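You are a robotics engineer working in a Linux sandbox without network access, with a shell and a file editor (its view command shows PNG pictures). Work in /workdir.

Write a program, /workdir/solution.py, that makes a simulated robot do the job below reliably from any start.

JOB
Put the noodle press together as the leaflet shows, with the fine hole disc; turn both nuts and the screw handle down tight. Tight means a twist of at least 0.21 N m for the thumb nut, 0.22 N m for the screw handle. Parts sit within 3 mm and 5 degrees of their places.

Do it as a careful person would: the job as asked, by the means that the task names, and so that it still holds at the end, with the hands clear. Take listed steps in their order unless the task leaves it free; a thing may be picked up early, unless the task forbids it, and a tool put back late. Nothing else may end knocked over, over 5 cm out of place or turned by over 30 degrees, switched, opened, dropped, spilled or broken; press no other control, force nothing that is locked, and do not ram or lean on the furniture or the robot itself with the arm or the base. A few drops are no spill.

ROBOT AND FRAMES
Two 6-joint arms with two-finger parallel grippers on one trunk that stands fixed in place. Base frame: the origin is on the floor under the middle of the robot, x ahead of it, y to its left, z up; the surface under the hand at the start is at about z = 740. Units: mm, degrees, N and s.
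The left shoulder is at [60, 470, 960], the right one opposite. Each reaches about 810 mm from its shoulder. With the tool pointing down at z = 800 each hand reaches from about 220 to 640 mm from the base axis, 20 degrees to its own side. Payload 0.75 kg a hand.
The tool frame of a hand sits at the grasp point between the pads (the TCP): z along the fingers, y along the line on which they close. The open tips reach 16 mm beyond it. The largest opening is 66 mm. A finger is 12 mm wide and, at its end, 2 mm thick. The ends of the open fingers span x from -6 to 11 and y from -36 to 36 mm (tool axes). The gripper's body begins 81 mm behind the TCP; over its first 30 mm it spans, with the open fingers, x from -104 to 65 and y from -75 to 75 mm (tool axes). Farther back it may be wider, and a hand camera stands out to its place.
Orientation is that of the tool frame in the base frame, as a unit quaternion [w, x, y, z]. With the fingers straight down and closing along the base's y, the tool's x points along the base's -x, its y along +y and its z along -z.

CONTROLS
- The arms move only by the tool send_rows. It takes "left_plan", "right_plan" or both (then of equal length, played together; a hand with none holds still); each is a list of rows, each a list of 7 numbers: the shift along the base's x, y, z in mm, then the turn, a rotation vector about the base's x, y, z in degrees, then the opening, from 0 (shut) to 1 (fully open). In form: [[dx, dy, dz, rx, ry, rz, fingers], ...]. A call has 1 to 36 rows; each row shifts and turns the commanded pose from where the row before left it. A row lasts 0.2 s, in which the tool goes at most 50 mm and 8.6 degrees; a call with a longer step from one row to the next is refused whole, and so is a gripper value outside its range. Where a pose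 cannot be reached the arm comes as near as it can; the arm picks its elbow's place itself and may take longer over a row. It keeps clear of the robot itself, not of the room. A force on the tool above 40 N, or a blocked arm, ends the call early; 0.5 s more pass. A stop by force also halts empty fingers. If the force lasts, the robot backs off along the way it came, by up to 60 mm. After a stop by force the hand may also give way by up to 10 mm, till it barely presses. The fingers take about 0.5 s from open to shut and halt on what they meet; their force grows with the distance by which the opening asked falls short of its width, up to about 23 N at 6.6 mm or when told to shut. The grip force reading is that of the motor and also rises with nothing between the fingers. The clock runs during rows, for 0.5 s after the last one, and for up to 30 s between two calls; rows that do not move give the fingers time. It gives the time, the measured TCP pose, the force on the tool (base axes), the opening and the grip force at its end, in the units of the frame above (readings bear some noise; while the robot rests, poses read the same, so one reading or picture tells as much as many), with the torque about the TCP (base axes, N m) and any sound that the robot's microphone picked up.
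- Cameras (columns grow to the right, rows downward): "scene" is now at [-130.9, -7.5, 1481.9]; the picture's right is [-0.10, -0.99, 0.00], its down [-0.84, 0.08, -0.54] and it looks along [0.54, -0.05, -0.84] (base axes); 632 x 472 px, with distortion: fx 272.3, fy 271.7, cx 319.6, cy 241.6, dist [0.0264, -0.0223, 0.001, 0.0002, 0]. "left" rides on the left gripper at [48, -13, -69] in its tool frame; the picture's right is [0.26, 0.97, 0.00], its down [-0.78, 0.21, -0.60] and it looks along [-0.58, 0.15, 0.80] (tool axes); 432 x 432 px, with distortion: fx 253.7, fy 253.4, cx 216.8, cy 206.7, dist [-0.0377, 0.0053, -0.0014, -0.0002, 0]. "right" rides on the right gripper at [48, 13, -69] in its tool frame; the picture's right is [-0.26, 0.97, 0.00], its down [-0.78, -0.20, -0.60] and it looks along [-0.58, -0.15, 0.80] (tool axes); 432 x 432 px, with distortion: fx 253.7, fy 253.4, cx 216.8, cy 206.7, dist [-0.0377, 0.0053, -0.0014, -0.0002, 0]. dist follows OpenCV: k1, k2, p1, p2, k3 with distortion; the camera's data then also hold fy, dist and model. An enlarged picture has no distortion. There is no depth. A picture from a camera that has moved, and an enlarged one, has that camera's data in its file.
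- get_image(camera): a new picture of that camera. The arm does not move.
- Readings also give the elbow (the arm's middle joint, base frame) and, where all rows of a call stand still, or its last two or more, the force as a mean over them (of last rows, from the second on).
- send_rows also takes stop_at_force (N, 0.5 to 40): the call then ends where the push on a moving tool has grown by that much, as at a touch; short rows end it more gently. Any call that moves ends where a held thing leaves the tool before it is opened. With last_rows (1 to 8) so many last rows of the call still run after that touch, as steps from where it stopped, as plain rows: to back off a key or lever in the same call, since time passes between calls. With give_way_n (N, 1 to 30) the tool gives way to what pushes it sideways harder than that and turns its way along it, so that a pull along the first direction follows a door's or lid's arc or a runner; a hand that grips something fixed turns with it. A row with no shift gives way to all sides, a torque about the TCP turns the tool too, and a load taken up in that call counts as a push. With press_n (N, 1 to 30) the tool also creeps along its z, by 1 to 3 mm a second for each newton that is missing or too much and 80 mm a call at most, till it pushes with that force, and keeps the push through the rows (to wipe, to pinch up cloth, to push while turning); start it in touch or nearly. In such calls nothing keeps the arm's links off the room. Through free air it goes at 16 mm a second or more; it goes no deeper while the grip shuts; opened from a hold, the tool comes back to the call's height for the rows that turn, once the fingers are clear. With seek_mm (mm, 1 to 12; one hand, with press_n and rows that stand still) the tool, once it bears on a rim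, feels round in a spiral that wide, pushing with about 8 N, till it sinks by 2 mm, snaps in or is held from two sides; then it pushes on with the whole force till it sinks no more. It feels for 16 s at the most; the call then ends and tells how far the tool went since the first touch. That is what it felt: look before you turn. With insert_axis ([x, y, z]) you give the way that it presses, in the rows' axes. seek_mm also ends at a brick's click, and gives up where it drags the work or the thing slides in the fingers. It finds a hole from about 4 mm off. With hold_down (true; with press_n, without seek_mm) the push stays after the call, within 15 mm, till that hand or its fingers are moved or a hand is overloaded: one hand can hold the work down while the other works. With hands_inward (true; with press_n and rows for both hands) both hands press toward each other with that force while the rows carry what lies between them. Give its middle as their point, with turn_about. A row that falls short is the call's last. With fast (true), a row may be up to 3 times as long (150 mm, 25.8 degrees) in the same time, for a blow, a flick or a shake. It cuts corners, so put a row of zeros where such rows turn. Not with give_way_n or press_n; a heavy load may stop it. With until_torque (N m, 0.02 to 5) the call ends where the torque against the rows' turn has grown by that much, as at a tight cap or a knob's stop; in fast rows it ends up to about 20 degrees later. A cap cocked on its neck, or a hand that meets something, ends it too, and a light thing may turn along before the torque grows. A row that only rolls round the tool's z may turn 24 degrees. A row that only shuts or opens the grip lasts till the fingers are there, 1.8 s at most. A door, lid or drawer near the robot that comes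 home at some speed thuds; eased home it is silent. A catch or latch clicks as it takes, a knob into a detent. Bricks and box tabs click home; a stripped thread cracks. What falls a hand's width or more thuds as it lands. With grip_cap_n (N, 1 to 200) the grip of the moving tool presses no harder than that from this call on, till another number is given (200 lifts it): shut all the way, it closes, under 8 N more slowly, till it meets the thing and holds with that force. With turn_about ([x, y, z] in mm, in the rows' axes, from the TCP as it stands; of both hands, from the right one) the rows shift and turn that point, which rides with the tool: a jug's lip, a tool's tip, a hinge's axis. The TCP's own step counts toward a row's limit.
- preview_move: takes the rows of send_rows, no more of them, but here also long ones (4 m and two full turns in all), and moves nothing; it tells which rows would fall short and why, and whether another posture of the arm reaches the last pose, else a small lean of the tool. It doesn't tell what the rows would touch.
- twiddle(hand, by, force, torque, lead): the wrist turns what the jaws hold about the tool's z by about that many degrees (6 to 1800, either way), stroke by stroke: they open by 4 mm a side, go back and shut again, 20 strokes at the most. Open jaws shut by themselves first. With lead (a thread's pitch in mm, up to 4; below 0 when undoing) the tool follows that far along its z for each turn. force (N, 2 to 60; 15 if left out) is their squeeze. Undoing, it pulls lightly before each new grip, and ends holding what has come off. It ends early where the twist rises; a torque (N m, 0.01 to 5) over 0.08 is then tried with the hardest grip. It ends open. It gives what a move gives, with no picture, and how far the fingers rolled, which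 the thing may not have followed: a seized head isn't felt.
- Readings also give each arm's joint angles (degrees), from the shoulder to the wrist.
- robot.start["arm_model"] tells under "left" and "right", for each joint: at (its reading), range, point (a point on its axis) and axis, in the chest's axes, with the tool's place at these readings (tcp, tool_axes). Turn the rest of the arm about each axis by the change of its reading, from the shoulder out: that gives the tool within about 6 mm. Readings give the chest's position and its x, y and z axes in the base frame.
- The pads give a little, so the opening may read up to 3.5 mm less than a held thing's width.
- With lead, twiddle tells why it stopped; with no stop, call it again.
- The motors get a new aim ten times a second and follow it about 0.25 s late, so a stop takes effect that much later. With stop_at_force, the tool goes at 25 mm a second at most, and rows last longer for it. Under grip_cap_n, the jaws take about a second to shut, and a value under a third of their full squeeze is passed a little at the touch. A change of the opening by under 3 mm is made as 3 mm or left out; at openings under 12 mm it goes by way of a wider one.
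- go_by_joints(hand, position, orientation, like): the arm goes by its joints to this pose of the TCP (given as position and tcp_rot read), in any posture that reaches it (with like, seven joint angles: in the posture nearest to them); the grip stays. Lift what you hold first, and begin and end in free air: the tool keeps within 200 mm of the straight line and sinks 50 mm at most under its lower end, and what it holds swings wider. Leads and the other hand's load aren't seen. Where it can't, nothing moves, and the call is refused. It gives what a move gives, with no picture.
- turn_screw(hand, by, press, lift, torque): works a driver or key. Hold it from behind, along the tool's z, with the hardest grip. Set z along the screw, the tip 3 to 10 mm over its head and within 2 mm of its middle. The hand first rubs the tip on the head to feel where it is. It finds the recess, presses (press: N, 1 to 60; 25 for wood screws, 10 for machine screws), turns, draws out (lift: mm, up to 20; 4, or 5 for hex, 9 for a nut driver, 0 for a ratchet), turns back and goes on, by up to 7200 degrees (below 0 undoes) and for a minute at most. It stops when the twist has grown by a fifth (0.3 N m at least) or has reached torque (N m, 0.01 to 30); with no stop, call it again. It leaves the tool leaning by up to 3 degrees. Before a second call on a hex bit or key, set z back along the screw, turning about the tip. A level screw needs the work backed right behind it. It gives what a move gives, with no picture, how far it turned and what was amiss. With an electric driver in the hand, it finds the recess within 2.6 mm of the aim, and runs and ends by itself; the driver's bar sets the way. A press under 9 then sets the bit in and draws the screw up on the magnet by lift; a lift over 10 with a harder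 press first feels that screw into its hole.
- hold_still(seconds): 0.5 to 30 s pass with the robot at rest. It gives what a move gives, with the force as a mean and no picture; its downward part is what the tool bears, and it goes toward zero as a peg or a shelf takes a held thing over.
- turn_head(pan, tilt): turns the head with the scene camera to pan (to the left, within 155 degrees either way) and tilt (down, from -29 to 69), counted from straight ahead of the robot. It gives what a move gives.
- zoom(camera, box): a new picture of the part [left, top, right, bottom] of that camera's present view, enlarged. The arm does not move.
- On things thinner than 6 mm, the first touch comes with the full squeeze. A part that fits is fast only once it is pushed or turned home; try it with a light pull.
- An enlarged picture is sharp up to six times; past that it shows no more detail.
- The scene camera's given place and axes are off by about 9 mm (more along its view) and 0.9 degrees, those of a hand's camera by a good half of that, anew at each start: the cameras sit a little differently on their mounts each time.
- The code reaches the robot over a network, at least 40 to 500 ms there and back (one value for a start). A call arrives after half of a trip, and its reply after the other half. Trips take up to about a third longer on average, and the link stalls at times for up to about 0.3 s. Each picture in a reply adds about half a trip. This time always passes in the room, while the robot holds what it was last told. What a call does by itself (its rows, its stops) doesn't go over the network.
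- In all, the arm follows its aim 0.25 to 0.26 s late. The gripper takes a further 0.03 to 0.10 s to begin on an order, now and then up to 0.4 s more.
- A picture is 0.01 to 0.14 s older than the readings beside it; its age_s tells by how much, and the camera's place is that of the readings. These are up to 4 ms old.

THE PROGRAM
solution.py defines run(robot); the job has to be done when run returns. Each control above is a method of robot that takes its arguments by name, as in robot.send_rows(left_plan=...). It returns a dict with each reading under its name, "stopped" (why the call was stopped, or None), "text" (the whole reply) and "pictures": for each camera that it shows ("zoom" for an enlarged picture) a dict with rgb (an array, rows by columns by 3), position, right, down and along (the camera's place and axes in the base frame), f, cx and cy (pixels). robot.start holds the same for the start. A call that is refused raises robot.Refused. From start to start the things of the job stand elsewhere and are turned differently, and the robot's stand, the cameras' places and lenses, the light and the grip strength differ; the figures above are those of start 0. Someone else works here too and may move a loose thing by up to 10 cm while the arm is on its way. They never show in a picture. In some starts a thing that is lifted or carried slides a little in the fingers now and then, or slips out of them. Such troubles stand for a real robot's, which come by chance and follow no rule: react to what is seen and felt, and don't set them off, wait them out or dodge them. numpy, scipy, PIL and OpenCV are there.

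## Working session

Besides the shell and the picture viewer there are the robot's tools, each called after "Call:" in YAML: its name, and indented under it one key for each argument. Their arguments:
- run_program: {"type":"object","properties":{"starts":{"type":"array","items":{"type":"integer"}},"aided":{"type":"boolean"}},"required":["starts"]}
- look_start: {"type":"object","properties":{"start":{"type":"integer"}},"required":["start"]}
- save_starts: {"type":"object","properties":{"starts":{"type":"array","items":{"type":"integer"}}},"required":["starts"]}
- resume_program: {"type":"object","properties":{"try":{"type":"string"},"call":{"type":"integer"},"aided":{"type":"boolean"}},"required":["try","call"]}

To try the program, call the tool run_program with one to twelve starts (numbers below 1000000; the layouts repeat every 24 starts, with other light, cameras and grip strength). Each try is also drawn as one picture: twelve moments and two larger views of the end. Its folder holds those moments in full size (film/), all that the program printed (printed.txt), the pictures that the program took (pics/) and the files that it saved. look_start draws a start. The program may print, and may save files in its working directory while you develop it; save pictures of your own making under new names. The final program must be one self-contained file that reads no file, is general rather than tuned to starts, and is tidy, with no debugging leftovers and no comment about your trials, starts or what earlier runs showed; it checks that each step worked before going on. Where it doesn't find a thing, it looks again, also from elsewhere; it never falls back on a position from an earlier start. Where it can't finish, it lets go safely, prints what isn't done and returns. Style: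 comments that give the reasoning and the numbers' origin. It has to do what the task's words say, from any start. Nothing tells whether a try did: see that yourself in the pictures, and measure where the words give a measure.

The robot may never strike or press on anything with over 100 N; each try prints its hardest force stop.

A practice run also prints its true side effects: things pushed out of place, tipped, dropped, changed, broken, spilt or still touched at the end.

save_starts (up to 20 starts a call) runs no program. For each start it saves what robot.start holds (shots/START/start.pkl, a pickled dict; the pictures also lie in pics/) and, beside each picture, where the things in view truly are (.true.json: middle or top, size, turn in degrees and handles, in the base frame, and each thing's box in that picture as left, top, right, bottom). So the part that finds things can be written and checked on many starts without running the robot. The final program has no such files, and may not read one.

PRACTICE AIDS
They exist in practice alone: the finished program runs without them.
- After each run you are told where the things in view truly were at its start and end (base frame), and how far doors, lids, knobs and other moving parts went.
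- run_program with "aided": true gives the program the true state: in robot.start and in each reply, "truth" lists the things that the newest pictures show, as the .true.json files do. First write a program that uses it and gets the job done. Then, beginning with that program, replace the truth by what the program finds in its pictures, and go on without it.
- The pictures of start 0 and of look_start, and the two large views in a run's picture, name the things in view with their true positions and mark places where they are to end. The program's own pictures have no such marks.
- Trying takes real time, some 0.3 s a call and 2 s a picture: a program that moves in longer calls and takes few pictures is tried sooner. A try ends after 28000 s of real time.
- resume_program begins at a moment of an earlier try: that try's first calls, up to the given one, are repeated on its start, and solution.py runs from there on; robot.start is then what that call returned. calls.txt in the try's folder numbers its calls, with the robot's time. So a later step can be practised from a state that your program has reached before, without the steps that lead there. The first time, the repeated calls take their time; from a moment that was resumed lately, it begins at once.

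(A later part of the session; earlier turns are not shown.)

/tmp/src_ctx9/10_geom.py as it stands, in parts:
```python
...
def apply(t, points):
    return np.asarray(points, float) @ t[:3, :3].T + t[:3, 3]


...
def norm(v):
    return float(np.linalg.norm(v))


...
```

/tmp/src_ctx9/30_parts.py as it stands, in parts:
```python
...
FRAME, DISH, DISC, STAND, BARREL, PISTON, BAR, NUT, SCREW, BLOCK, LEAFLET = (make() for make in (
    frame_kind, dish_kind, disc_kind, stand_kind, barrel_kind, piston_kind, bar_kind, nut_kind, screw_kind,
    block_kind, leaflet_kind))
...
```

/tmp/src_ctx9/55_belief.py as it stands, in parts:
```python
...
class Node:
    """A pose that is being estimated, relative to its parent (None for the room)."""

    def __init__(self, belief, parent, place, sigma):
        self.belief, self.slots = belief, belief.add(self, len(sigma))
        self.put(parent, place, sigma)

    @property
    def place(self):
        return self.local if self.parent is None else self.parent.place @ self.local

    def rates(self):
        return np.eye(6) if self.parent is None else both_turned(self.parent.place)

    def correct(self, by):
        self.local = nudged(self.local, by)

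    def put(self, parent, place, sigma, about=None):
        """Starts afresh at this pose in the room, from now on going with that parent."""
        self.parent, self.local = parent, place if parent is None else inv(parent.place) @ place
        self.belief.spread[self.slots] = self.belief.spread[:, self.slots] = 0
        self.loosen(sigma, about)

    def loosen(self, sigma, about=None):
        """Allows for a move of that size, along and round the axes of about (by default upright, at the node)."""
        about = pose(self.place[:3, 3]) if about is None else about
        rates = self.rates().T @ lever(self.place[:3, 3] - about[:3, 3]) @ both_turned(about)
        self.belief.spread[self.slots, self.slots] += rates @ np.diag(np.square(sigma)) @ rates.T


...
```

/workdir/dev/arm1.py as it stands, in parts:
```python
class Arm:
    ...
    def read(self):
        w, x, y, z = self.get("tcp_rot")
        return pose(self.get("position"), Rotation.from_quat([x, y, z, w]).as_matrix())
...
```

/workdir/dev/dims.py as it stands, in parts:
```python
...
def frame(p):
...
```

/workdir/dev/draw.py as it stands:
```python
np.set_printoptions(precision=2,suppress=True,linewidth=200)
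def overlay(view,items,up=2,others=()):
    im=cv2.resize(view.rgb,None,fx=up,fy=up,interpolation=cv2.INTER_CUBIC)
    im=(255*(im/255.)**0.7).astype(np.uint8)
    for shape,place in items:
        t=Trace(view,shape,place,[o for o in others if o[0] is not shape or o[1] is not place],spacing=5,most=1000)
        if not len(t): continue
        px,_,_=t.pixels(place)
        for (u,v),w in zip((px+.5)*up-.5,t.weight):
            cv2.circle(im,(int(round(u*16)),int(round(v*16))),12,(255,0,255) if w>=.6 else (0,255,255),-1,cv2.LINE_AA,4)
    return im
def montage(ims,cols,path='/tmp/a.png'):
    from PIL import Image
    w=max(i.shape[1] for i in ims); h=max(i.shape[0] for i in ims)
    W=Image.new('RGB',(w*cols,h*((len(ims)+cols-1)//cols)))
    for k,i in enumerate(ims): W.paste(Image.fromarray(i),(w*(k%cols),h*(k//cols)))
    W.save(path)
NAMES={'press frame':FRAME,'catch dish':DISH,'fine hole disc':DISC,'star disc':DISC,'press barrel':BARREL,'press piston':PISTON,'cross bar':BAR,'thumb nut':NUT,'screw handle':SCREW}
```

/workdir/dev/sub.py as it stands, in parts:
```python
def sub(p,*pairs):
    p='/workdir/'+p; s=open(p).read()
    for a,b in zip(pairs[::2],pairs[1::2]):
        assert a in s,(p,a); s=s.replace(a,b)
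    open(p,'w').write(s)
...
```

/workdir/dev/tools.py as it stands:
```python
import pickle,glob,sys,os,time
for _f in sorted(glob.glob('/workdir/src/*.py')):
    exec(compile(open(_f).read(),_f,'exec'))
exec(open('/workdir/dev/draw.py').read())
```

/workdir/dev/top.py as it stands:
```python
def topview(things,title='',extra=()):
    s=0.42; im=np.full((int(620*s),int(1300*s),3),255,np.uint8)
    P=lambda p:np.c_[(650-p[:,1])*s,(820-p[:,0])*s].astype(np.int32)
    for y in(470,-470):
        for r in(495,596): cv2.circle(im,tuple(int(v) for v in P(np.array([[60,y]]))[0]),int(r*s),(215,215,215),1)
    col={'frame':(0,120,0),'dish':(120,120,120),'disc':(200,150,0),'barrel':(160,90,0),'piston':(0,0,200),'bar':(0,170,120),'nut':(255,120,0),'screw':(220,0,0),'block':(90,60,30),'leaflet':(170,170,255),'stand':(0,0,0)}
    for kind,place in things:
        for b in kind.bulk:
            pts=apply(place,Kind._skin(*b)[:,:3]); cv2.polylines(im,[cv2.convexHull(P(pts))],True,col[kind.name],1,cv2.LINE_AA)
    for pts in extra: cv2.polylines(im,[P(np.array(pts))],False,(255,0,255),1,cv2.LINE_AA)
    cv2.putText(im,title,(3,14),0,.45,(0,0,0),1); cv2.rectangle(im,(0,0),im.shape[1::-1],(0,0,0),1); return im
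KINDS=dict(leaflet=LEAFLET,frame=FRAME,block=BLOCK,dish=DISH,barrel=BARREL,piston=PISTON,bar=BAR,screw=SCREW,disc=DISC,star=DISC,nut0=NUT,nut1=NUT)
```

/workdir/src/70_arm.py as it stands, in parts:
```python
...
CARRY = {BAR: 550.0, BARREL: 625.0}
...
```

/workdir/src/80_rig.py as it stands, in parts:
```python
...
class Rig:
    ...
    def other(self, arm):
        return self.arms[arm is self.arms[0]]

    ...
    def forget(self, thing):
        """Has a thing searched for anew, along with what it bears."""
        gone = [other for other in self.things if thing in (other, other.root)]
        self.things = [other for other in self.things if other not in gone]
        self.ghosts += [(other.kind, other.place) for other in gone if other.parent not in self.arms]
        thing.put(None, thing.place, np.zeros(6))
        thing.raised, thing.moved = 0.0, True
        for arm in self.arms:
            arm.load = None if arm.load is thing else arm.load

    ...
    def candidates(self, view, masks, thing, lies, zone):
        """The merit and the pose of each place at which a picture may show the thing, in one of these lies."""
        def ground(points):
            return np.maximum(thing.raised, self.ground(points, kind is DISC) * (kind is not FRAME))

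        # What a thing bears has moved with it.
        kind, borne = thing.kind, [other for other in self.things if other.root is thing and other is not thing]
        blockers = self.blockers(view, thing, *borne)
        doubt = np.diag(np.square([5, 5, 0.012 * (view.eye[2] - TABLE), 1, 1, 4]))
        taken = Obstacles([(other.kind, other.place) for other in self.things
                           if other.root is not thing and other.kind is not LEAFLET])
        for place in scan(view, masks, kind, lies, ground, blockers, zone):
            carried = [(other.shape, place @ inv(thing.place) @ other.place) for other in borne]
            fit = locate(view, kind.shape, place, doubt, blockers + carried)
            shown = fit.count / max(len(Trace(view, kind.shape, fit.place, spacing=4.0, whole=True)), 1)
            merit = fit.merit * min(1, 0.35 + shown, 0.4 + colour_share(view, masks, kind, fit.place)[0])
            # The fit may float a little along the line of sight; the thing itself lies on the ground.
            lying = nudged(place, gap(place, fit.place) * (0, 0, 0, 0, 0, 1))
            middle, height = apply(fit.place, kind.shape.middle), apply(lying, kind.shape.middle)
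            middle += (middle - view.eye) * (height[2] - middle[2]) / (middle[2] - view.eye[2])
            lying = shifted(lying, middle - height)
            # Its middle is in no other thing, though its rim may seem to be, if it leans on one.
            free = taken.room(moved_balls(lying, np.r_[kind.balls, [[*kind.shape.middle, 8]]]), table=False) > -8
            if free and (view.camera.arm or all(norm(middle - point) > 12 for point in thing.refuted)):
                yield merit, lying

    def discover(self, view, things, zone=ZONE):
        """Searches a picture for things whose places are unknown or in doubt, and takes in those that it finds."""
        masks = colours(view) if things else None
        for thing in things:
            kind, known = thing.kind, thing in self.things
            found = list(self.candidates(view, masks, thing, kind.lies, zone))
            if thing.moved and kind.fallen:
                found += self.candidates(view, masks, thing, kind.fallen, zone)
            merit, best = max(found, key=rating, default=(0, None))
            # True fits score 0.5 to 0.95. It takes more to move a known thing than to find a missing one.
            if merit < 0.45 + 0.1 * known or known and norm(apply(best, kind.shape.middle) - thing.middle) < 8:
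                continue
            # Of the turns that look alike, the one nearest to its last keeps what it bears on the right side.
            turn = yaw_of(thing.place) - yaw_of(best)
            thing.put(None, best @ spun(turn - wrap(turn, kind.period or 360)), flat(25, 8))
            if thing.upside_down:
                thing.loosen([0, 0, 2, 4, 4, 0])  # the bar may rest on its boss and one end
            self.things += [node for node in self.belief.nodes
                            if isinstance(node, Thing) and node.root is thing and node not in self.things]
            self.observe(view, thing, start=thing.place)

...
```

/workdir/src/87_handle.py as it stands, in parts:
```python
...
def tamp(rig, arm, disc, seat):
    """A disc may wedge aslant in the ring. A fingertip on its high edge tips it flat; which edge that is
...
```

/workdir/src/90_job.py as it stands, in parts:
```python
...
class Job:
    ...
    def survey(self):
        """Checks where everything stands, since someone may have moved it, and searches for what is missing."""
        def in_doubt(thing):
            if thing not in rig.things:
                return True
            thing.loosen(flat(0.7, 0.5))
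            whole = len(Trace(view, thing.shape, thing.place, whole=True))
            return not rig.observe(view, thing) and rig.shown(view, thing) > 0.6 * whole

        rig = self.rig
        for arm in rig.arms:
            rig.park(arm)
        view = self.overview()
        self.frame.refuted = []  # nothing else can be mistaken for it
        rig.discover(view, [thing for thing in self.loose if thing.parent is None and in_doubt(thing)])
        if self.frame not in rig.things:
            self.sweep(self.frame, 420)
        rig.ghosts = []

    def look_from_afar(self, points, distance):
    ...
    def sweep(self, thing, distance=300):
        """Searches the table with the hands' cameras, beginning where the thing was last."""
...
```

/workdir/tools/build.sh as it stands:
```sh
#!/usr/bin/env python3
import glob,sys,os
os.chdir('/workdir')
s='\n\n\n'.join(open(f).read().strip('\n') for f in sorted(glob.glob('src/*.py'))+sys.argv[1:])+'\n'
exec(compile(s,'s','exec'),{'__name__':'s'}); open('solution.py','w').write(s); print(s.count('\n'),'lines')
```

```bash
cd /workdir; python3 - <<'E'
exec(open('dev/sub.py').read())
sub('src/80_rig.py',
"""        kind, borne = thing.kind, [other for other in self.things if other.root is thing and other is not thing]
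""","""        kind, borne = thing.kind, thing.stack[1:]
""",
"""            # True fits score 0.5 to 0.95. It takes more to move a known thing than to find a missing one.
            if merit < 0.45 + 0.1 * known or known and norm(apply(best, kind.shape.middle) - thing.middle) < 8:
                continue
""","""            # True fits score 0.5 to 0.95. It takes more to move a known thing than to find a missing one, and
            # least to find the frame, which looks like nothing else.
            enough = 0.35 if kind is FRAME else 0.55 if known else 0.45
            if merit < enough or known and norm(apply(best, kind.shape.middle) - thing.middle) < 8:
                continue
""",
"""            self.things += [node for node in self.belief.nodes
                            if isinstance(node, Thing) and node.root is thing and node not in self.things]
""","""            self.things += [other for other in thing.stack if other not in self.things]
""",
"""        gone = [other for other in self.things if thing in (other, other.root)]
""","""        gone = [other for other in self.things if other in thing.stack]
""")
sub('src/55_belief.py',
'''    @property
    def upside_down(self):
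''','''    @property
    def stack(self):
        """Itself and all that it bears."""
        return [self] + [thing for node in self.belief.nodes if isinstance(node, Thing) and node.parent is self
                         for thing in node.stack]

    @property
    def upside_down(self):
''')
sub('src/90_job.py',
"""        self.frame.refuted = []  # nothing else can be mistaken for it
        rig.discover(view, [thing for thing in self.loose if thing.parent is None and in_doubt(thing)])
        if self.frame not in rig.things:
            self.sweep(self.frame, 420)
        rig.ghosts = []
""","""        # The frame is never hidden, and where it is missed, nothing else can be judged.
        if in_doubt(self.frame):
            rig.forget(self.frame)
            self.frame.refuted = []
            rig.discover(view, [self.frame])
        if self.frame not in rig.things:
            self.sweep(self.frame, 420)
        rig.discover(view, [thing for thing in self.loose[1:] if thing.parent is None and in_doubt(thing)])
        rig.ghosts = []
""")
E
grep -n "root is\|\.root" src/*.py; tools/build.sh dev/harness.py dev/log.py; python3 tools/names.py | head
```

```text
src/55_belief.py:96:        return self.parent.root if isinstance(self.parent, Thing) else self
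src/80_rig.py:136:                           if other.root is not thing and other.kind is not LEAFLET])
src/85_plan.py:339:    fixed = Obstacles(rig.layout(but=[thing for thing in rig.things if thing.root is frame or thing in movable]))
src/85_plan.py:366:    return [(thing.kind, move @ thing.place if thing.root is frame else thing.place)
src/87_handle.py:150:    frame, seen = thing.root, 0
src/87_handle.py:217:        rig.confirm(arm.camera, seat.parent.root)
src/87_handle.py:219:    rig.confirm(arm.camera, seat.parent.root)
src/87_handle.py:238:            rig.confirm(arm.camera, seat.parent.root)
src/87_handle.py:308:        rig.confirm(arm.camera, thing.root)
3070 lines
unused local count in _add
unused local low in hand_balls
unused local r in hand_balls
unused local along in eased
unused local back in settle
unused local view in look
unused local loose in hauls
unused local lane in hauls
unused local move in layout_after
unused local there in pinch
```

```bash
cd /workdir; (OMP_NUM_THREADS=1 python3 dev/plantest.py 2 5 0 1 3 4 > /tmp/p1.txt 2>&1 &); OMP_NUM_THREADS=1 timeout 570 python3 dev/plantest.py 6 7 8 9 10 11 > /tmp/p2.txt 2>&1; cat /tmp/p1.txt /tmp/p2.txt
```

```text
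2 88s [] piston>450,-385 r2; screw>508,-533 r2; HAUL right 310 turn -84 c23; dish l9/t44; (re 7); disc l6; barrel l5; piston r2; bar r5; first nut>374,0 l8; first nut r2; second nut r2; screw r1; (re 7)
5 52s [] barrel>438,560 l3; HAUL left 40 turn -10 c4; dish l8/t44; (re 7); disc l3; barrel l2; piston l2; bar>394,0 r13; bar l2; first nut l2; second nut>324,140 l4; second nut l2; screw>406,72 r3; screw l2; (re 7)
0 137s [] first nut>449,-315 r2; HAUL right 180 turn -47 c11; piston>315,-525 r1; dish>484,70 l13; dish r10/t49; (re 7); disc l5; barrel r2; piston r2; bar r1; first nut r1; second nut r2; screw r1; (re 7)
1 165s [] piston>505,-455 r2; HAUL right 220 turn 69 c17; dish>429,70 l13; dish r10/t44; (re 8); disc l5; barrel l5; piston r2; bar r8; first nut r2; second nut r2; screw r2; (re 8)
6 33s [] HAUL right 80 turn 32 c5; dish r9/t44; (re 7); disc r5; barrel r5; piston r3; bar r1; first nut r1; second nut>499,-455 r4; second nut r2; screw r2; (re 7)
7 92s [] HAUL right 30 turn 10 c4; dish l10/t44; (re 7); disc l6; barrel r3; piston r3; bar r2; first nut>484,-420 r3; first nut r1; second nut r2; screw r1; (re 7)
8 95s [] first nut>344,-455 r2; HAUL right 200 turn -16 c12; dish>379,105 l13; dish r10/t44; (re 7); disc l5; barrel l5; piston r3; bar r1; first nut r1; second nut r2; screw r1; (re 7)
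9 125s [] dish>429,420 l6; HAUL left 190 turn -26 c10; dish l8/t44; (re 7); disc l3; barrel l2; piston l4; bar>359,0 r4; bar l2; first nut>324,0 r3; first nut l2; second nut>324,0 r3; second nut l1; screw l3; (re 7)
10 74s [] piston>401,-455 r2; HAUL right 170 turn 0 c11; dish l10/t49; (re 7); disc l5; barrel l5; piston r2; bar r2; first nut r2; second nut r3; screw>433,-288 r10; screw r1; (re 7)
11 26s [] dish l8/t44; (re 7); disc l3; barrel l2; piston>280,35 r4; piston l2; bar>310,35 r4; bar l2; first nut>309,105 r4; first nut l1; second nut l2; screw>274,115 r3; screw l2; (re 7)
```

```bash
cd /workdir; cat /tmp/p1.txt | tail -2; cp -r src /tmp/src_b043; tools/build.sh dev/harness.py dev/log.py
```

```text
0 137s [] first nut>449,-315 r2; HAUL right 180 turn -47 c11; piston>315,-525 r1; dish>484,70 l13; dish r10/t49; (re 7); disc l5; barrel r2; piston r2; bar r1; first nut r1; second nut r2; screw r1; (re 7)
1 165s [] piston>505,-455 r2; HAUL right 220 turn 69 c17; dish>429,70 l13; dish r10/t44; (re 8); disc l5; barrel l5; piston r2; bar r8; first nut r2; second nut r2; screw r2; (re 8)
3070 lines
```

Call:
run_program:
  starts: [74,77,73,57,51,79,58,72,98,101]
  aided: true

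```text
start 74: the program ran to its end; ended at 1865 s after 1085 calls; force stops 0; side effects: none; picture: runs/043_start74/film.png
truly, at the start (base frame, mm): press frame middle [492.0, 72.0, 850.0], turned -56.0 degrees; catch dish middle [597.0, 384.0, 748.0], turned 99.0 degrees; fine hole disc middle [403.0, 335.0, 753.0], turned -95.0 degrees; press barrel middle [661.0, 207.0, 770.0], turned -179.0 degrees; press piston middle [445.0, -98.0, 777.0], turned 94.0 degrees; cross bar middle [619.0, -207.0, 751.0], turned -112.0 degrees; thumb nut middle [521.0, -314.0, 748.0], turned -154.0 degrees; thumb nut middle [649.0, 52.0, 748.0], turned -13.0 degrees; screw handle middle [335.0, -87.0, 752.0], turned 21.0 degrees; star disc middle [400.0, 240.0, 753.0], turned -90.0 degrees
truly, at the end (base frame, mm): press frame middle [372.0, -132.0, 850.0], turned -137.0 degrees; catch dish middle [371.0, -134.0, 762.0], turned 96.0 degrees; fine hole disc middle [372.0, -133.0, 816.0], turned 60.0 degrees; press barrel middle [372.0, -133.0, 848.0], turned 154.0 degrees; press piston middle [373.0, -134.0, 855.0], turned 101.0 degrees; cross bar middle [373.0, -133.0, 941.0], turned 43.0 degrees; thumb nut middle [317.0, -184.0, 952.0], turned 179.0 degrees; thumb nut middle [426.0, -81.0, 952.0], turned -134.0 degrees; screw handle middle [373.0, -133.0, 945.0], turned -44.0 degrees; star disc middle [400.0, 240.0, 753.0], turned -90.0 degrees
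!58 the piston is not where it was; lay piston; lay screw; haul right 320; pull; pull; pull; dish@3.0; dish@1.9; dish@2.1; [dish]; [disc]; [barrel]; [piston]; !519 the frame is not where it was; !537 the frame is not where it was; lay bar; [bar]; lay first nut; 0.43; [first nut]; 0.31; [second nut]; 0.35; [screw]; dish@2.1; [dish]
[1085 t=1865] END cpu 301 rss 277 pending []

start 77: the program ran to its end; ended at 1535 s after 1043 calls; force stops 0; side effects: none; picture: runs/043_start77/film.png
truly, at the start (base frame, mm): press frame middle [504.0, 248.0, 850.0], turned 4.0 degrees; catch dish middle [501.0, 454.0, 748.0], turned -2.0 degrees; fine hole disc middle [352.0, 489.0, 753.0], turned -84.0 degrees; press barrel middle [357.0, 291.0, 770.0], turned -90.0 degrees; press piston middle [466.0, 119.0, 777.0], turned 162.0 degrees; cross bar middle [567.0, -83.0, 751.0], turned -53.0 degrees; thumb nut middle [309.0, 210.0, 748.0], turned 83.0 degrees; thumb nut middle [357.0, -85.0, 748.0], turned 50.0 degrees; screw handle middle [339.0, -240.0, 752.0], turned -30.0 degrees; star disc middle [350.0, 390.0, 753.0], turned -90.0 degrees
truly, at the end (base frame, mm): press frame middle [479.0, 262.0, 850.0], turned -9.0 degrees; catch dish middle [479.0, 261.0, 762.0], turned -23.0 degrees; fine hole disc middle [478.0, 262.0, 816.0], turned -130.0 degrees; press barrel middle [479.0, 262.0, 848.0], turned 119.0 degrees; press piston middle [479.0, 263.0, 855.0], turned 169.0 degrees; cross bar middle [478.0, 262.0, 941.0], turned -9.0 degrees; thumb nut middle [405.0, 273.0, 952.0], turned 65.0 degrees; thumb nut middle [554.0, 251.0, 952.0], turned -103.0 degrees; screw handle middle [478.0, 262.0, 945.0], turned 41.0 degrees; star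 disc middle [350.0, 390.0, 753.0], turned -90.0 degrees
lay barrel; haul left 50; pull; dish@1.9; dish@2.7; dish@1.0; [dish]; [disc]; [barrel]; [piston]; lay bar; [bar]; 0.33; [first nut]; lay second nut; 0.21; 0.08; 0.38; [second nut]; lay screw; 0.41; [screw]; dish@1.4; [dish]
[1043 t=1535] END cpu 161 rss 309 pending []

start 73: the program ran to its end; ended at 1689 s after 1024 calls; force stops 0; side effects: none; picture: runs/043_start73/film.png
truly, at the start (base frame, mm): press frame middle [390.0, 58.0, 850.0], turned 7.0 degrees; catch dish middle [620.0, 393.0, 748.0], turned -11.0 degrees; fine hole disc middle [354.0, 294.0, 753.0], turned -82.0 degrees; press barrel middle [558.0, 169.0, 770.0], turned -99.0 degrees; press piston middle [359.0, -69.0, 777.0], turned 86.0 degrees; cross bar middle [398.0, -306.0, 751.0], turned 117.0 degrees; thumb nut middle [553.0, -223.0, 748.0], turned -153.0 degrees; thumb nut middle [489.0, -177.0, 748.0], turned 157.0 degrees; screw handle middle [536.0, -85.0, 752.0], turned -69.0 degrees; star disc middle [350.0, 190.0, 753.0], turned -90.0 degrees; noodle press leaflet middle [723.0, -108.0, 873.0], turned -88.0 degrees
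truly, at the end (base frame, mm): press frame middle [340.0, 83.0, 850.0], turned -13.0 degrees; catch dish middle [341.0, 82.0, 762.0], turned -68.0 degrees; fine hole disc middle [340.0, 82.0, 816.0], turned -114.0 degrees; press barrel middle [340.0, 82.0, 848.0], turned -56.0 degrees; press piston middle [339.0, 82.0, 855.0], turned 88.0 degrees; cross bar middle [340.0, 83.0, 941.0], turned -13.0 degrees; thumb nut middle [413.0, 66.0, 952.0], turned -150.0 degrees; thumb nut middle [267.0, 100.0, 952.0], turned -19.0 degrees; screw handle middle [340.0, 83.0, 945.0], turned -22.0 degrees
haul left 80; pull; dish@2.4; dish@3.7; dish@1.5; [dish]; [disc]; [barrel]; [piston]; [bar]; lay first nut; 0.34; [first nut]; lay second nut; 0.38; [second nut]; lay screw; 0.31; [screw]; dish@1.4; [dish]
[1024 t=1688] END cpu 469 rss 291 pending []

start 57: the program ran to its end; ended at 1722 s after 916 calls; force stops 0; side effects: none; picture: runs/043_start57/film.png
truly, at the start (base frame, mm): press frame middle [514.0, 57.0, 850.0], turned -57.0 degrees; catch dish middle [483.0, 297.0, 748.0], turned 82.0 degrees; fine hole disc middle [350.0, 290.0, 753.0], turned -90.0 degrees; press barrel middle [607.0, 240.0, 770.0], turned -119.0 degrees; press piston middle [319.0, -102.0, 777.0], turned -174.0 degrees; cross bar middle [534.0, -236.0, 751.0], turned -99.0 degrees; thumb nut middle [421.0, -231.0, 748.0], turned 79.0 degrees; thumb nut middle [623.0, -307.0, 748.0], turned 156.0 degrees; screw handle middle [426.0, -121.0, 752.0], turned -174.0 degrees; star disc middle [350.0, 190.0, 753.0], turned -90.0 degrees
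truly, at the end (base frame, mm): press frame middle [475.0, 244.0, 850.0], turned -82.0 degrees; catch dish middle [476.0, 244.0, 762.0], turned -176.0 degrees; fine hole disc middle [476.0, 244.0, 816.0], turned -102.0 degrees; press barrel middle [476.0, 244.0, 848.0], turned -139.0 degrees; press piston middle [476.0, 245.0, 855.0], turned -156.0 degrees; cross bar middle [474.0, 244.0, 941.0], turned -82.0 degrees; thumb nut middle [486.0, 170.0, 952.0], turned 137.0 degrees; thumb nut middle [465.0, 318.0, 952.0], turned -139.0 degrees; screw handle middle [474.0, 244.0, 945.0], turned 49.0 degrees
lay dish; haul left 210; pull; pull; dish@0.2; [dish]; [disc]; [barrel]; [piston]; lay bar; [bar]; lay first nut; 0.33; [first nut]; lay second nut; 0.38; [second nut]; 0.33; [screw]; dish@0.6; [dish]
[916 t=1721] END cpu 238 rss 327 pending []

start 51: the program ran to its end; ended at 1576 s after 992 calls; force stops 0; side effects: none; picture: runs/043_start51/film.png
truly, at the start (base frame, mm): press frame middle [455.0, 49.0, 850.0], turned 86.0 degrees; catch dish middle [471.0, 416.0, 748.0], turned 177.0 degrees; fine hole disc middle [349.0, 285.0, 753.0], turned -104.0 degrees; press barrel middle [457.0, 273.0, 770.0], turned -92.0 degrees; press piston middle [628.0, -211.0, 777.0], turned -84.0 degrees; cross bar middle [446.0, -194.0, 751.0], turned -78.0 degrees; thumb nut middle [323.0, -136.0, 748.0], turned 81.0 degrees; thumb nut middle [327.0, -39.0, 748.0], turned -52.0 degrees; screw handle middle [339.0, -240.0, 752.0], turned 17.0 degrees; star disc middle [350.0, 190.0, 753.0], turned -90.0 degrees; noodle press leaflet middle [672.0, 79.0, 873.0], turned -82.0 degrees
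truly, at the end (base frame, mm): press frame middle [451.0, 228.0, 850.0], turned 89.0 degrees; catch dish middle [451.0, 227.0, 762.0], turned 82.0 degrees; fine hole disc middle [451.0, 228.0, 816.0], turned -129.0 degrees; press barrel middle [451.0, 228.0, 848.0], turned -126.0 degrees; press piston middle [451.0, 227.0, 855.0], turned -16.0 degrees; cross bar middle [450.0, 228.0, 941.0], turned -90.0 degrees; thumb nut middle [452.0, 303.0, 952.0], turned 62.0 degrees; thumb nut middle [450.0, 153.0, 952.0], turned -10.0 degrees; screw handle middle [450.0, 228.0, 945.0], turned -160.0 degrees
lay barrel; haul left 190; pull; pull; !157 the dish is not where it was; dish@1.1; [dish]; [disc]; [barrel]; lay piston; [piston]; lay bar; [bar]; 0.41; [first nut]; lay second nut; 0.33; [second nut]; lay screw; 0.33; [screw]; dish@0.8; [dish]
[992 t=1576] END cpu 426 rss 306 pending []

start 79: the program ran to its end; ended at 1674 s after 866 calls; force stops 0; side effects: none; picture: runs/043_start79/film.png
truly, at the start (base frame, mm): press frame middle [366.0, -89.0, 850.0], turned -173.0 degrees; catch dish middle [463.0, 290.0, 748.0], turned 50.0 degrees; fine hole disc middle [300.0, 240.0, 753.0], turned -90.0 degrees; press barrel middle [402.0, 41.0, 770.0], turned 158.0 degrees; press piston middle [295.0, -452.0, 777.0], turned 172.0 degrees; cross bar middle [437.0, -454.0, 751.0], turned -44.0 degrees; thumb nut middle [566.0, -156.0, 748.0], turned 167.0 degrees; thumb nut middle [368.0, -301.0, 748.0], turned -25.0 degrees; screw handle middle [511.0, -292.0, 752.0], turned 34.0 degrees; star disc middle [300.0, 140.0, 753.0], turned -90.0 degrees
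truly, at the end (base frame, mm): press frame middle [366.0, -90.0, 850.0], turned -173.0 degrees; catch dish middle [367.0, -89.0, 762.0], turned 128.0 degrees; fine hole disc middle [366.0, -89.0, 816.0], turned 41.0 degrees; press barrel middle [367.0, -90.0, 848.0], turned 69.0 degrees; press piston middle [367.0, -91.0, 855.0], turned -142.0 degrees; cross bar middle [366.0, -91.0, 941.0], turned 7.0 degrees; thumb nut middle [292.0, -99.0, 952.0], turned 160.0 degrees; thumb nut middle [441.0, -80.0, 952.0], turned -127.0 degrees; screw handle middle [366.0, -91.0, 945.0], turned -79.0 degrees
lay dish; !66 a thing slipped out of the fingers; lay dish; dish@1.5; dish@3.2; dish@1.0; [dish]; [disc]; [barrel]; [piston]; [bar]; 0.33; [first nut]; 0.12; 0.38; [second nut]; 0.32; [screw]; dish@1.3; [dish]
[866 t=1674] END cpu 141 rss 252 pending []

start 58: the program ran to its end; ended at 1330 s after 805 calls; force stops 0; side effects: none; picture: runs/043_start58/film.png
truly, at the start (base frame, mm): press frame middle [474.0, -8.0, 850.0], turned -134.0 degrees; catch dish middle [573.0, 335.0, 748.0], turned -170.0 degrees; fine hole disc middle [346.0, 284.0, 753.0], turned -94.0 degrees; press barrel middle [489.0, 206.0, 770.0], turned 64.0 degrees; press piston middle [325.0, -208.0, 777.0], turned -7.0 degrees; cross bar middle [623.0, -364.0, 751.0], turned -3.0 degrees; thumb nut middle [318.0, -324.0, 748.0], turned -169.0 degrees; thumb nut middle [415.0, -238.0, 748.0], turned 94.0 degrees; screw handle middle [397.0, -302.0, 752.0], turned -151.0 degrees; star disc middle [350.0, 190.0, 753.0], turned -90.0 degrees; noodle press leaflet middle [742.0, 20.0, 873.0], turned -79.0 degrees
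truly, at the end (base frame, mm): press frame middle [374.0, -131.0, 850.0], turned -129.0 degrees; catch dish middle [375.0, -132.0, 762.0], turned -143.0 degrees; fine hole disc middle [373.0, -130.0, 816.0], turned 109.0 degrees; press barrel middle [373.0, -131.0, 848.0], turned -31.0 degrees; press piston middle [373.0, -132.0, 855.0], turned 6.0 degrees; cross bar middle [374.0, -132.0, 941.0], turned 51.0 degrees; thumb nut middle [421.0, -73.0, 952.0], turned 131.0 degrees; thumb nut middle [327.0, -189.0, 952.0], turned 77.0 degrees; screw handle middle [374.0, -132.0, 945.0], turned -56.0 degrees
lay piston; haul right 170; pull; pull; dish@0.6; [dish]; [disc]; [barrel]; [piston]; [bar]; 0.32; [first nut]; 0.35; [second nut]; lay screw; 0.33; [screw]; dish@1.8; [dish]
[805 t=1330] END cpu 170 rss 263 pending []

start 72: the program ran to its end; ended at 1351 s after 870 calls; force stops 0; side effects: none; picture: runs/043_start72/film.png
truly, at the start (base frame, mm): press frame middle [466.0, -44.0, 850.0], turned -123.0 degrees; catch dish middle [427.0, 390.0, 748.0], turned -143.0 degrees; fine hole disc middle [300.0, 240.0, 753.0], turned -90.0 degrees; press barrel middle [298.0, 62.0, 770.0], turned 52.0 degrees; press piston middle [324.0, -210.0, 777.0], turned 111.0 degrees; cross bar middle [456.0, -425.0, 751.0], turned -172.0 degrees; thumb nut middle [421.0, -228.0, 748.0], turned 3.0 degrees; thumb nut middle [317.0, -88.0, 748.0], turned -164.0 degrees; screw handle middle [289.0, -315.0, 752.0], turned 161.0 degrees; star disc middle [300.0, 140.0, 753.0], turned -90.0 degrees; noodle press leaflet middle [743.0, -51.0, 873.0], turned -91.0 degrees
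truly, at the end (base frame, mm): press frame middle [337.0, -114.0, 850.0], turned 174.0 degrees; catch dish middle [339.0, -112.0, 762.0], turned -11.0 degrees; fine hole disc middle [338.0, -114.0, 816.0], turned 39.0 degrees; press barrel middle [338.0, -113.0, 848.0], turned -44.0 degrees; press piston middle [338.0, -114.0, 855.0], turned 85.0 degrees; cross bar middle [337.0, -113.0, 941.0], turned 174.0 degrees; thumb nut middle [411.0, -122.0, 952.0], turned 24.0 degrees; thumb nut middle [262.0, -105.0, 952.0], turned -146.0 degrees; screw handle middle [337.0, -113.0, 945.0], turned -34.0 degrees
lay first nut; haul right 190; pull; !114 the frame is not where it was; dish@1.7; dish@1.2; [dish]; [disc]; [barrel]; [piston]; [bar]; 0.38; [first nut]; 0.19; 0.39; [second nut]; 0.31; [screw]; dish@3.1; dish@1.3; [dish]
[870 t=1351] END cpu 193 rss 305 pending []

start 98: the program ran to its end; ended at 916 s after 432 calls; force stops 0; side effects: none; picture: runs/043_start98/film.png
truly, at the start (base frame, mm): press frame middle [492.0, 72.0, 850.0], turned -56.0 degrees; catch dish middle [597.0, 384.0, 748.0], turned 99.0 degrees; fine hole disc middle [403.0, 335.0, 753.0], turned -95.0 degrees; press barrel middle [661.0, 207.0, 770.0], turned -179.0 degrees; press piston middle [445.0, -98.0, 777.0], turned 94.0 degrees; cross bar middle [619.0, -207.0, 751.0], turned -112.0 degrees; thumb nut middle [521.0, -314.0, 748.0], turned -154.0 degrees; thumb nut middle [649.0, 52.0, 748.0], turned -13.0 degrees; screw handle middle [335.0, -87.0, 752.0], turned 21.0 degrees; star disc middle [400.0, 240.0, 753.0], turned -90.0 degrees
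truly, at the end (base frame, mm): press frame middle [492.0, 72.0, 850.0], turned -56.0 degrees; catch dish middle [493.0, 71.0, 762.0], turned 53.0 degrees; fine hole disc middle [492.0, 72.0, 816.0], turned -106.0 degrees; press barrel middle [492.0, 72.0, 848.0], turned -124.0 degrees; press piston middle [443.0, -183.0, 777.0], turned 92.0 degrees; cross bar middle [619.0, -207.0, 751.0], turned -112.0 degrees; thumb nut middle [521.0, -314.0, 748.0], turned -154.0 degrees; thumb nut middle [649.0, 52.0, 748.0], turned -13.0 degrees; screw handle middle [335.0, -87.0, 752.0], turned 21.0 degrees; star disc middle [400.0, 240.0, 753.0], turned -90.0 degrees
!61 the piston is not where it was; !81 the piston is not where it was; dish@1.1; [dish]; !191 the left hand cannot reach that far; [disc]; [barrel]; !267 neither hand gets the piston to its place; !282 neither hand gets the piston to its place; !297 neither hand gets the piston to its place; !312 neither hand gets the piston to its place; !327 neither hand gets the piston to its place; !342 neither hand gets the piston to its place; !357 neither hand gets the piston to its place; !372 neither hand gets the piston to its place; !387 neither hand gets the piston to its place; !402 neither hand gets the piston to its place; !417 neither hand gets the piston to its place; !432 neither hand gets the piston to its place; !432 neither hand gets the piston to its place
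[432 t=543] END cpu 733 rss 295 pending ['piston', 'bar', 'first nut', 'second nut', 'screw']

start 101: the program ran to its end; ended at 1645 s after 1029 calls; force stops 0; side effects: none; picture: runs/043_start101/film.png
truly, at the start (base frame, mm): press frame middle [504.0, 248.0, 850.0], turned 4.0 degrees; catch dish middle [501.0, 454.0, 748.0], turned -2.0 degrees; fine hole disc middle [352.0, 489.0, 753.0], turned -84.0 degrees; press barrel middle [357.0, 291.0, 770.0], turned -90.0 degrees; press piston middle [466.0, 119.0, 777.0], turned 162.0 degrees; cross bar middle [567.0, -83.0, 751.0], turned -53.0 degrees; thumb nut middle [309.0, 210.0, 748.0], turned 83.0 degrees; thumb nut middle [357.0, -85.0, 748.0], turned 50.0 degrees; screw handle middle [339.0, -240.0, 752.0], turned -30.0 degrees; star disc middle [350.0, 390.0, 753.0], turned -90.0 degrees
truly, at the end (base frame, mm): press frame middle [474.0, 260.0, 850.0], turned -8.0 degrees; catch dish middle [475.0, 258.0, 762.0], turned -24.0 degrees; fine hole disc middle [473.0, 259.0, 816.0], turned -131.0 degrees; press barrel middle [474.0, 259.0, 848.0], turned 76.0 degrees; press piston middle [474.0, 259.0, 855.0], turned 167.0 degrees; cross bar middle [473.0, 259.0, 941.0], turned -8.0 degrees; thumb nut middle [548.0, 249.0, 952.0], turned 20.0 degrees; thumb nut middle [400.0, 270.0, 952.0], turned -132.0 degrees; screw handle middle [473.0, 259.0, 945.0], turned -117.0 degrees; star disc middle [350.0, 390.0, 753.0], turned -90.0 degrees
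lay barrel; haul left 50; pull; dish@1.5; [dish]; [disc]; !216 the barrel is not where it was; [barrel]; [piston]; lay bar; !388 the frame is not where it was; [bar]; lay first nut; 0.32; [first nut]; 0.38; [second nut]; lay screw; !812 a thing slipped out of the fingers; 0.36; [screw]; dish@0.8; [dish]
[1029 t=1645] END cpu 167 rss 311 pending []
```

```bash
cd /workdir
grep -v "sees\|push short\|settle" runs/043_start98/log.txt | cut -c1-200 | head -90; cat /tmp/p1.txt | tail -2
```

```text
    holes 6
    holes 37
[40 t=75] WOKE near 316.0 missing []
== checkpoint 56 dish t=81 cpu=28
  rehearsed None 3 39.8
  rehearsed ('left', 17) 0 90.7
  rehearsed ('left', 17) 0 73.8
  rehearsed ('right', 30) 0 77.2
  rehearsed ('right', 32) 0 72.7
[56 t=81] PICK piston right from [ 443.6 -100.7  740. ] tilt 0 w 17.8 back False
[61 t=123]   FORGET piston [ 443.6 -100.7  740. ]
[61 t=123] TROUBLE the piston is not where it was
Trying again, as the piston is not where it was.
== checkpoint 77 dish t=131 cpu=184
  rehearsed None 3 40.8
  rehearsed ('left', 17) 0 90.7
  rehearsed ('left', 17) 0 74.6
  rehearsed ('right', 30) 0 77.1
  rehearsed ('right', 32) 0 72.5
[77 t=131] PICK piston right from [ 441.7 -186.   740. ] tilt 0 w 17.8 back False
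[81 t=171]   FORGET piston [ 441.7 -186.   740. ]
[81 t=171] TROUBLE the piston is not where it was
Trying again, as the piston is not where it was.
== checkpoint 97 dish t=179 cpu=339
  rehearsed None 5 16.8
  rehearsed ('left', 17) 8 inf
  rehearsed ('left', 17) 8 inf
  rehearsed ('left', 20) 8 inf
  rehearsed ('left', 27) 8 inf
  rehearsed ('right', 30) 8 inf
  rehearsed ('right', 32) 8 inf
  rehearsed ('right', 37) 8 inf
  rehearsed ('right', 38) 8 inf
  rehearsed ('right', 33) 8 inf
  rehearsed ('right', 36) 8 inf
  rehearsed ('right', 36) 8 inf
  rehearsed ('right', 40) 8 inf
  rehearsed ('right', 39) 8 inf
  rehearsed ('right', 41) 8 inf
[97 t=179] PICK dish left from [596.2 378.7 740. ] tilt 44 w 3.5 back False
[109 t=238]   grasped left 3.3 33.1
[111 t=240]   picked 3.3 33.1 in hand [ 0.3 -0.3 -1.8 -2.2  0.4 -0.2]
[111 t=240] BRING dish
[126 t=281]   lined [ 0.2 -0.4  0.3 -0.2 -0.2  0.1]
[127 t=283]   let go dish [-0.2 -0.  14.9] tilt 0.6 tool [-45.  -15.8  31.9]
[130 t=289]   inserted
[138 t=312]   inspected dish [ 1.  -0.6 14.1] tilt 0.0 world [ 0.  -1.1]
    TRUTH press frame [492.0, 72.0, 850.0] -56.0 0 [740.0, 960.0]
    TRUTH catch dish [493.0, 71.0, 762.0] 53.0 0 [754.0, 771.0]
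[138 t=312] ADVANCED dish True [1.1 0.1 0. ]
== checkpoint 155 disc t=324 cpu=365
  rehearsed None 5 8.5
  rehearsed ('left', 17) 7 inf
  rehearsed ('left', 17) 7 inf
  rehearsed ('left', 20) 7 inf
  rehearsed ('left', 27) 7 inf
  rehearsed ('right', 30) 7 inf
  rehearsed ('right', 32) 7 inf
  rehearsed ('right', 37) 7 inf
  rehearsed ('right', 38) 7 inf
  rehearsed ('right', 33) 7 inf
  rehearsed ('right', 36) 7 inf
  rehearsed ('right', 36) 7 inf
  rehearsed ('right', 40) 7 inf
  rehearsed ('right', 39) 7 inf
  rehearsed ('right', 41) 7 inf
[155 t=324] PICK disc left from [403.5 332.3 752. ] tilt 10 w 51 back False
    holes 28
[165 t=361]   grasped left 48.6 32.8
[167 t=363]   picked 48.6 32.7 in hand [ 3.7  0.4  0.3 -0.2  0.2  0.3]
[167 t=363] BRING disc
[188 t=429]   lined [ 0.4  0.4  0.8 -0.1  0.   0.2]
[189 t=431]   let go disc [-0.8  0.2 94.6] tilt 0.2 tool [  5.4   3.2 113.6]
[191 t=434] TROUBLE the left hand cannot reach that far
Trying again, as the left hand cannot reach that far.
== checkpoint 207 disc t=442 cpu=383
[207 t=442] ADVANCED disc True [ 0. -0.  0.]
== checkpoint 222 barrel t=442 cpu=384
  rehearsed None 5 5.1
  rehearsed ('left', 17) 6 inf
  rehearsed ('left', 17) 6 inf
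  rehearsed ('left', 20) 6 inf
  rehearsed ('right', 36) 6 inf
  rehearsed ('right', 30) 6 inf
  rehearsed ('right', 32) 6 inf
  rehearsed ('right', 37) 6 inf
  rehearsed ('right', 38) 6 inf
  rehearsed ('right', 33) 6 inf
  rehearsed ('right', 36) 6 inf
  rehearsed ('right', 36) 6 inf
3 896s [] barrel>334,420 l2; HAUL left 190 turn 2 c10; dish l8/t44; (re 7); disc l3; barrel l2; piston>330,70 r4; piston l2; bar>394,0 r6; bar l3; first nut>324,70 r3; first nut l1; second nut l2; screw>407,72 r3; screw l2; (re 7)
4 251s [] barrel>458,-420 r2; HAUL right 180 turn -17 c9; dish>413,70 l13; dish r9/t44; (re 7); disc l6; barrel r1; piston r2; bar r1; first nut r2; second nut r2; screw r1; (re 7)
```

```bash
cd /workdir; grep -v "sees\|push short\|settle" runs/043_start74/log.txt | cut -c1-200 | sed -n 1,40p;  awk '/\] PICK bar /{f=1} f' runs/043_start74/log.txt | grep -v "scene sees" | cut -c1-170 | head -70
```

```text
    holes 6
    holes 36
[40 t=66] WOKE near 325.0 missing []
== checkpoint 53 dish t=73 cpu=27
  rehearsed None 3 40.6
  rehearsed ('left', 17) 0 75.1
  rehearsed ('right', 32) 0 72.6
  rehearsed ('right', 39) 0 73.8
[53 t=73] PICK piston right from [447.2 -96.9 740. ] tilt 0 w 17.8 back False
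[58 t=110]   FORGET piston [447.2 -96.9 740. ]
[58 t=110] TROUBLE the piston is not where it was
Trying again, as the piston is not where it was.
== checkpoint 71 dish t=117 cpu=105
  rehearsed None 3 41.8
  rehearsed ('left', 17) 0 75.9
  rehearsed ('right', 32) 0 72.4
  rehearsed ('right', 39) 0 73.7
[71 t=117] PICK piston right from [ 399.5 -168.4  740. ] tilt 0 w 17.8 back False
[81 t=164]   grasped right 16.6 26.2
[83 t=165]   picked 16.6 26.0 in hand [ 0.7 -0.1  1.1  0.3 -0.2 -0.3]
[83 t=165] LAY piston [ 445.9 -385.   740. ]
[87 t=173]   let go piston None tilt 0.4 tool None
[91 t=177] PICK screw right from [318.  -39.2 754.1] tilt 3 w 12 back False
[101 t=194]   grasped right 10.7 25.7
[103 t=196]   picked 10.7 26.3 in hand [ 0.6 -0.2  1.1  1.  -0.8 -0.2]
[103 t=196] LAY screw [ 573.7 -498.4  754.1]
[107 t=205]   let go screw None tilt 93.3 tool None
[111 t=209] HAUL right 75.0 32 [-116.  -216.3    0.     0.     0.   -83.5] ['piston', 'screw']
[111 t=209]  PULL 11 [ -4.  -76.    0.    0.    0.  -31.5] cost 6.0
[133 t=241]   pulled [-5.5 -0.4 -0.   0.1 -0.   4.3]
[133 t=241]  PULL 11 [-34.7 -74.4   0.   -0.    0.  -28.5] cost 4.4
[155 t=282]   pulled [-2.3 -1.7 -0.   0.  -0.   3.7]
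[155 t=282]  PULL 12 [-70.8 -60.5   0.    0.   -0.  -29.3] cost 3.5
[184 t=322]   pulled [-2.4  7.2 -0.  -0.   0.   1.1]
[184 t=322]   hauled [-4.1  9.5 -0.   0.1 -0.1  3.2]
    TRUTH press frame [372.0, -132.0, 850.0] -137.0 0 [740.0, 960.0]
[184 t=322] ADVANCED dish False [562.9 -14.    0. ]
== checkpoint 197 dish t=330 cpu=182
  rehearsed None 0 43.5
[197 t=330] PICK dish left from [598.1 383.3 740. ] tilt 44 w 3.5 back False
[497 t=897] PICK bar right from [ 619.7 -207.   740. ] tilt 30 w 30 back False
    [500] right sees bar     ok sc 0.84 n 304 sur 1.5 d [ 1.4  1.6 -0.7 -0.1  0.1 -0.1] err [1.4 0.6 6.1] tilt 0.2/0
    [502] right sees bar     ok sc 0.92 n 314 sur 0.4 d [ 0.1  0.6 -0.1  0.1  0.  -0. ] err [1.5 0.9 6.1] tilt 0.2/0
    settle right in 4: [-0.2  0.   1.1  0.  -0.2  0.2]
    [507] right sees bar     ok sc 0.94 n 322 sur 0.2 d [ 0.2  0.3 -0.1  0.   0.   0. ] err [1.7 1.1 6. ] tilt 0.2/0
[510 t=922]   grasped right 30.0 25.4
    [514] right sees bar     ok sc 0.88 n 327 sur 0.1 d [ 0.3  0.1  0.2  0.6 -0.1  0.3] err [2.1 1.2 6.2] tilt 0.5/0
[514 t=927]   picked 30.0 26.6 in hand [ 0.6 -0.2  2.  -0.4 -0.6 -0.1]
[514 t=927] BRING bar
    [516] right sees bar     ok sc 0.87 n 325 sur 0.0 d [-0.1 -0.1  0.   0.  -0.1  0. ] err [3.9 2.1 6.3] tilt 0.7/1
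    [517] right sees frame   NO sc 0.00 n 0 sur 0.0 d [0. 0. 0. 0. 0. 0.] err [3.  0.6 0.2] tilt 0.2/0
    [518] right sees frame   NO sc 0.00 n 0 sur 0.0 d [0. 0. 0. 0. 0. 0.] err [3.  0.6 0.2] tilt 0.2/0
    [519] right sees frame   NO sc 0.00 n 0 sur 0.0 d [0. 0. 0. 0. 0. 0.] err [3.  0.6 0.2] tilt 0.2/0
[519 t=932]   FORGET frame [ 374.6 -131.6  740.3]
[519 t=932] TROUBLE the frame is not where it was
Trying again, as the frame is not where it was.
[532 t=937]   FORGET frame [ 374.6 -131.6  740.3]
== checkpoint 532 bar t=937 cpu=236
[532 t=937] PICK bar right from [ 277.8 -471.5 1096.4] tilt 2 w 30 back False
[532 t=937]   picked 30.0 25.8 in hand [-0. -0. -0.  0.  0.  0.]
[532 t=937] BRING bar
    [534] right sees bar     ok sc 0.86 n 325 sur 0.0 d [-0. -0.  0. -0. -0. -0.] err [3.6 1.8 5.7] tilt 0.6/1
    [535] right sees frame   NO sc 0.00 n 0 sur 0.0 d [0. 0. 0. 0. 0. 0.] err [ 3.   0.6 -0. ] tilt 0.0/0
    [536] right sees frame   NO sc 0.00 n 0 sur 0.0 d [0. 0. 0. 0. 0. 0.] err [ 3.   0.6 -0. ] tilt 0.0/0
    [537] right sees frame   NO sc 0.00 n 0 sur 0.0 d [0. 0. 0. 0. 0. 0.] err [ 3.   0.6 -0. ] tilt 0.0/0
[537 t=945]   FORGET frame [ 374.9 -131.5  740. ]
[537 t=945] TROUBLE the frame is not where it was
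Trying again, as the frame is not where it was.
[537 t=945]   PUT ASIDE
[537 t=945] LAY bar [ 405. -455.  740.]
    [539] right sees bar     ok sc 0.86 n 327 sur 0.0 d [ 0.  -0.1 -0.  -0.  -0.1  0. ] err [ 0.4 -3.   5.8] tilt 0.6/1
    push short [-1.5  0.7 -2.9] [-7.3, -1.9, 6.2]
[541 t=956]   let go bar None tilt 0.5 tool None
    [545] right sees bar     ok sc 0.91 n 313 sur 1.3 d [ 1.1  0.8 -1.3  0.3 -0.1  0.2] err [ 0.3 -2.3  6.1] tilt 0.0/0
[558 t=966]   FORGET frame [ 374.9 -131.5  740. ]
== checkpoint 558 bar t=966 cpu=240
[558 t=966] PICK bar right from [ 407.7 -453.9  740. ] tilt 0 w 30 back False
    [561] right sees bar     ok sc 0.84 n 337 sur 1.8 d [ 0.9  1.9 -1.2 -0.   0.1 -0.1] err [ 1.1 -0.3  6.1] tilt 0.0/0
    [563] right sees bar     ok sc 0.85 n 329 sur 0.2 d [ 0.3  0.3 -0.1 -0.   0.  -0. ] err [ 1.3 -0.1  6.1] tilt 0.0/0
    settle right in 3: [ 0.3 -0.6  0.2 -0.  -0.1  0.1]
    [567] right sees bar     ok sc 0.93 n 326 sur 0.1 d [ 0.   0.3 -0.  -0.   0.   0. ] err [1.3 0.1 6.1] tilt 0.0/0
[570 t=989]   grasped right 30.0 25.5
    [572] right sees bar     ok sc 0.90 n 324 sur 0.3 d [-0.5 -0.1 -0.2  0.2  1.1  0.1] err [ 1.1 -0.1  5.9] tilt 1.9/1
[572 t=991]   picked 30.0 25.9 in hand [-1.1 -0.  -1.7 -1.  -0.  -0.1]
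[572 t=991] BRING bar
    [575] right sees bar     ok sc 0.90 n 325 sur 0.1 d [-0.   0.1 -0.2  0.1  0.3 -0. ] err [2.8 0.5 5.6] tilt 0.9/2
    [576] right sees frame   ok sc 0.88 n 129 sur 0.2 d [-0.3 -0.2 -0.1  0.   0.1 -0.1] err [ 3.   0.1 -0. ] tilt 0.1/0
    [578] right sees frame   ok sc 0.84 n 117 sur 0.1 d [-0.2  0.1 -0.   0.   0.  -0. ] err [ 3.   0.1 -0. ] tilt 0.1/0
    settle right in 2: [ 0.5 -0.1 -1.2 -0.2  0.3 -0.1]
    [581] right sees frame   ok sc 0.86 n 118 sur 0.1 d [ 0.1 -0.1 -0.2 -0.   0.   0. ] err [ 3.   0.1 -0. ] tilt 0.1/0
    [581] right sees bar     ok sc 0.91 n 325 sur 0.0 d [-0.  -0.  -0.   0.   0.1 -0. ] err [2.2 0.5 5.7] tilt 0.2/1
    settle right in 1: [-0.6  0.   0.6  0.2  0.1  0.1]
    [583] right sees frame   ok sc 0.85 n 121 sur 0.0 d [ 0.  0. -0.  0.  0. -0.] err [ 3.1  0.1 -0. ] tilt 0.1/0
    [583] right sees bar     ok sc 0.89 n 325 sur 0.0 d [-0.  0. -0.  0.  0.  0.] err [2.4 1.1 5.6] tilt 0.1/2
[583 t=1012]   lined [ 0.2  0.  -0.5 -0.1 -0.  -0.1]
    push short [-0.7 -0.3 -1.6] [1.1, 0.4, -0.7]
    push short [-0.8 -0.2 -1.7] [-0.7, -1.2, -0.2]
    push short [-0.2 -0.3 -1.8] [1.4, 1.1, 3.7]
[586 t=1018]   let go bar [ -0.7   0.  189.7] tilt 0.4 tool [ -1.4  -0.3 208.2]
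    [590] right sees bar     ok sc 0.92 n 324 sur 0.1 d [ 0.3  0.2 -0.2 -0.2 -0.  -0.1] err [2.6 0.3 6. ] tilt 0.2/0
    [590] right sees frame   ok sc 0.92 n 324 sur 0.1 d [  0.6   0.2 189.8  -0.2  -0.   -0.1] err [ 3.2  0.1 -0. ] tilt 0.1/0
    [591] right sees bar     ok sc 0.92 n 315 sur 0.4 d [ 0.1  0.1 -0.1  0.1  0.1 -0. ] err [2.7 0.3 5.9] tilt 0.1/0
[591 t=1022]   inserted
[591 t=1022] ADVANCED bar True [0. 0. 0.]
== checkpoint 604 first nut t=1026 cpu=243
[604 t=1026] PICK first nut left from [651.1  51.7 740. ] tilt 50 w 29.7 back False
    [607] left sees first nut ok sc 0.97 n 128 sur 0.4 d [ 1.3 -0.1 -0.3  0.  -0.1 -1.1] err [ 2.7 -0.3  1.8] tilt 0.0/0
    [609] left sees first nut ok sc 0.95 n 164 sur 0.1 d [-0.2 -0.1  0.1  0.   0.1 -0.4] err [ 2.6 -0.4  1.9] tilt 0.1/0
    settle left in 4: [-0.8 -0.1 -0.6 -0.2  0.2 -0.1]
    [614] left sees first nut ok sc 0.91 n 169 sur 0.1 d [-0.  -0.1  0.2  0.   0.   0. ] err [ 2.6 -0.5  1.9] tilt 0.1/0
```

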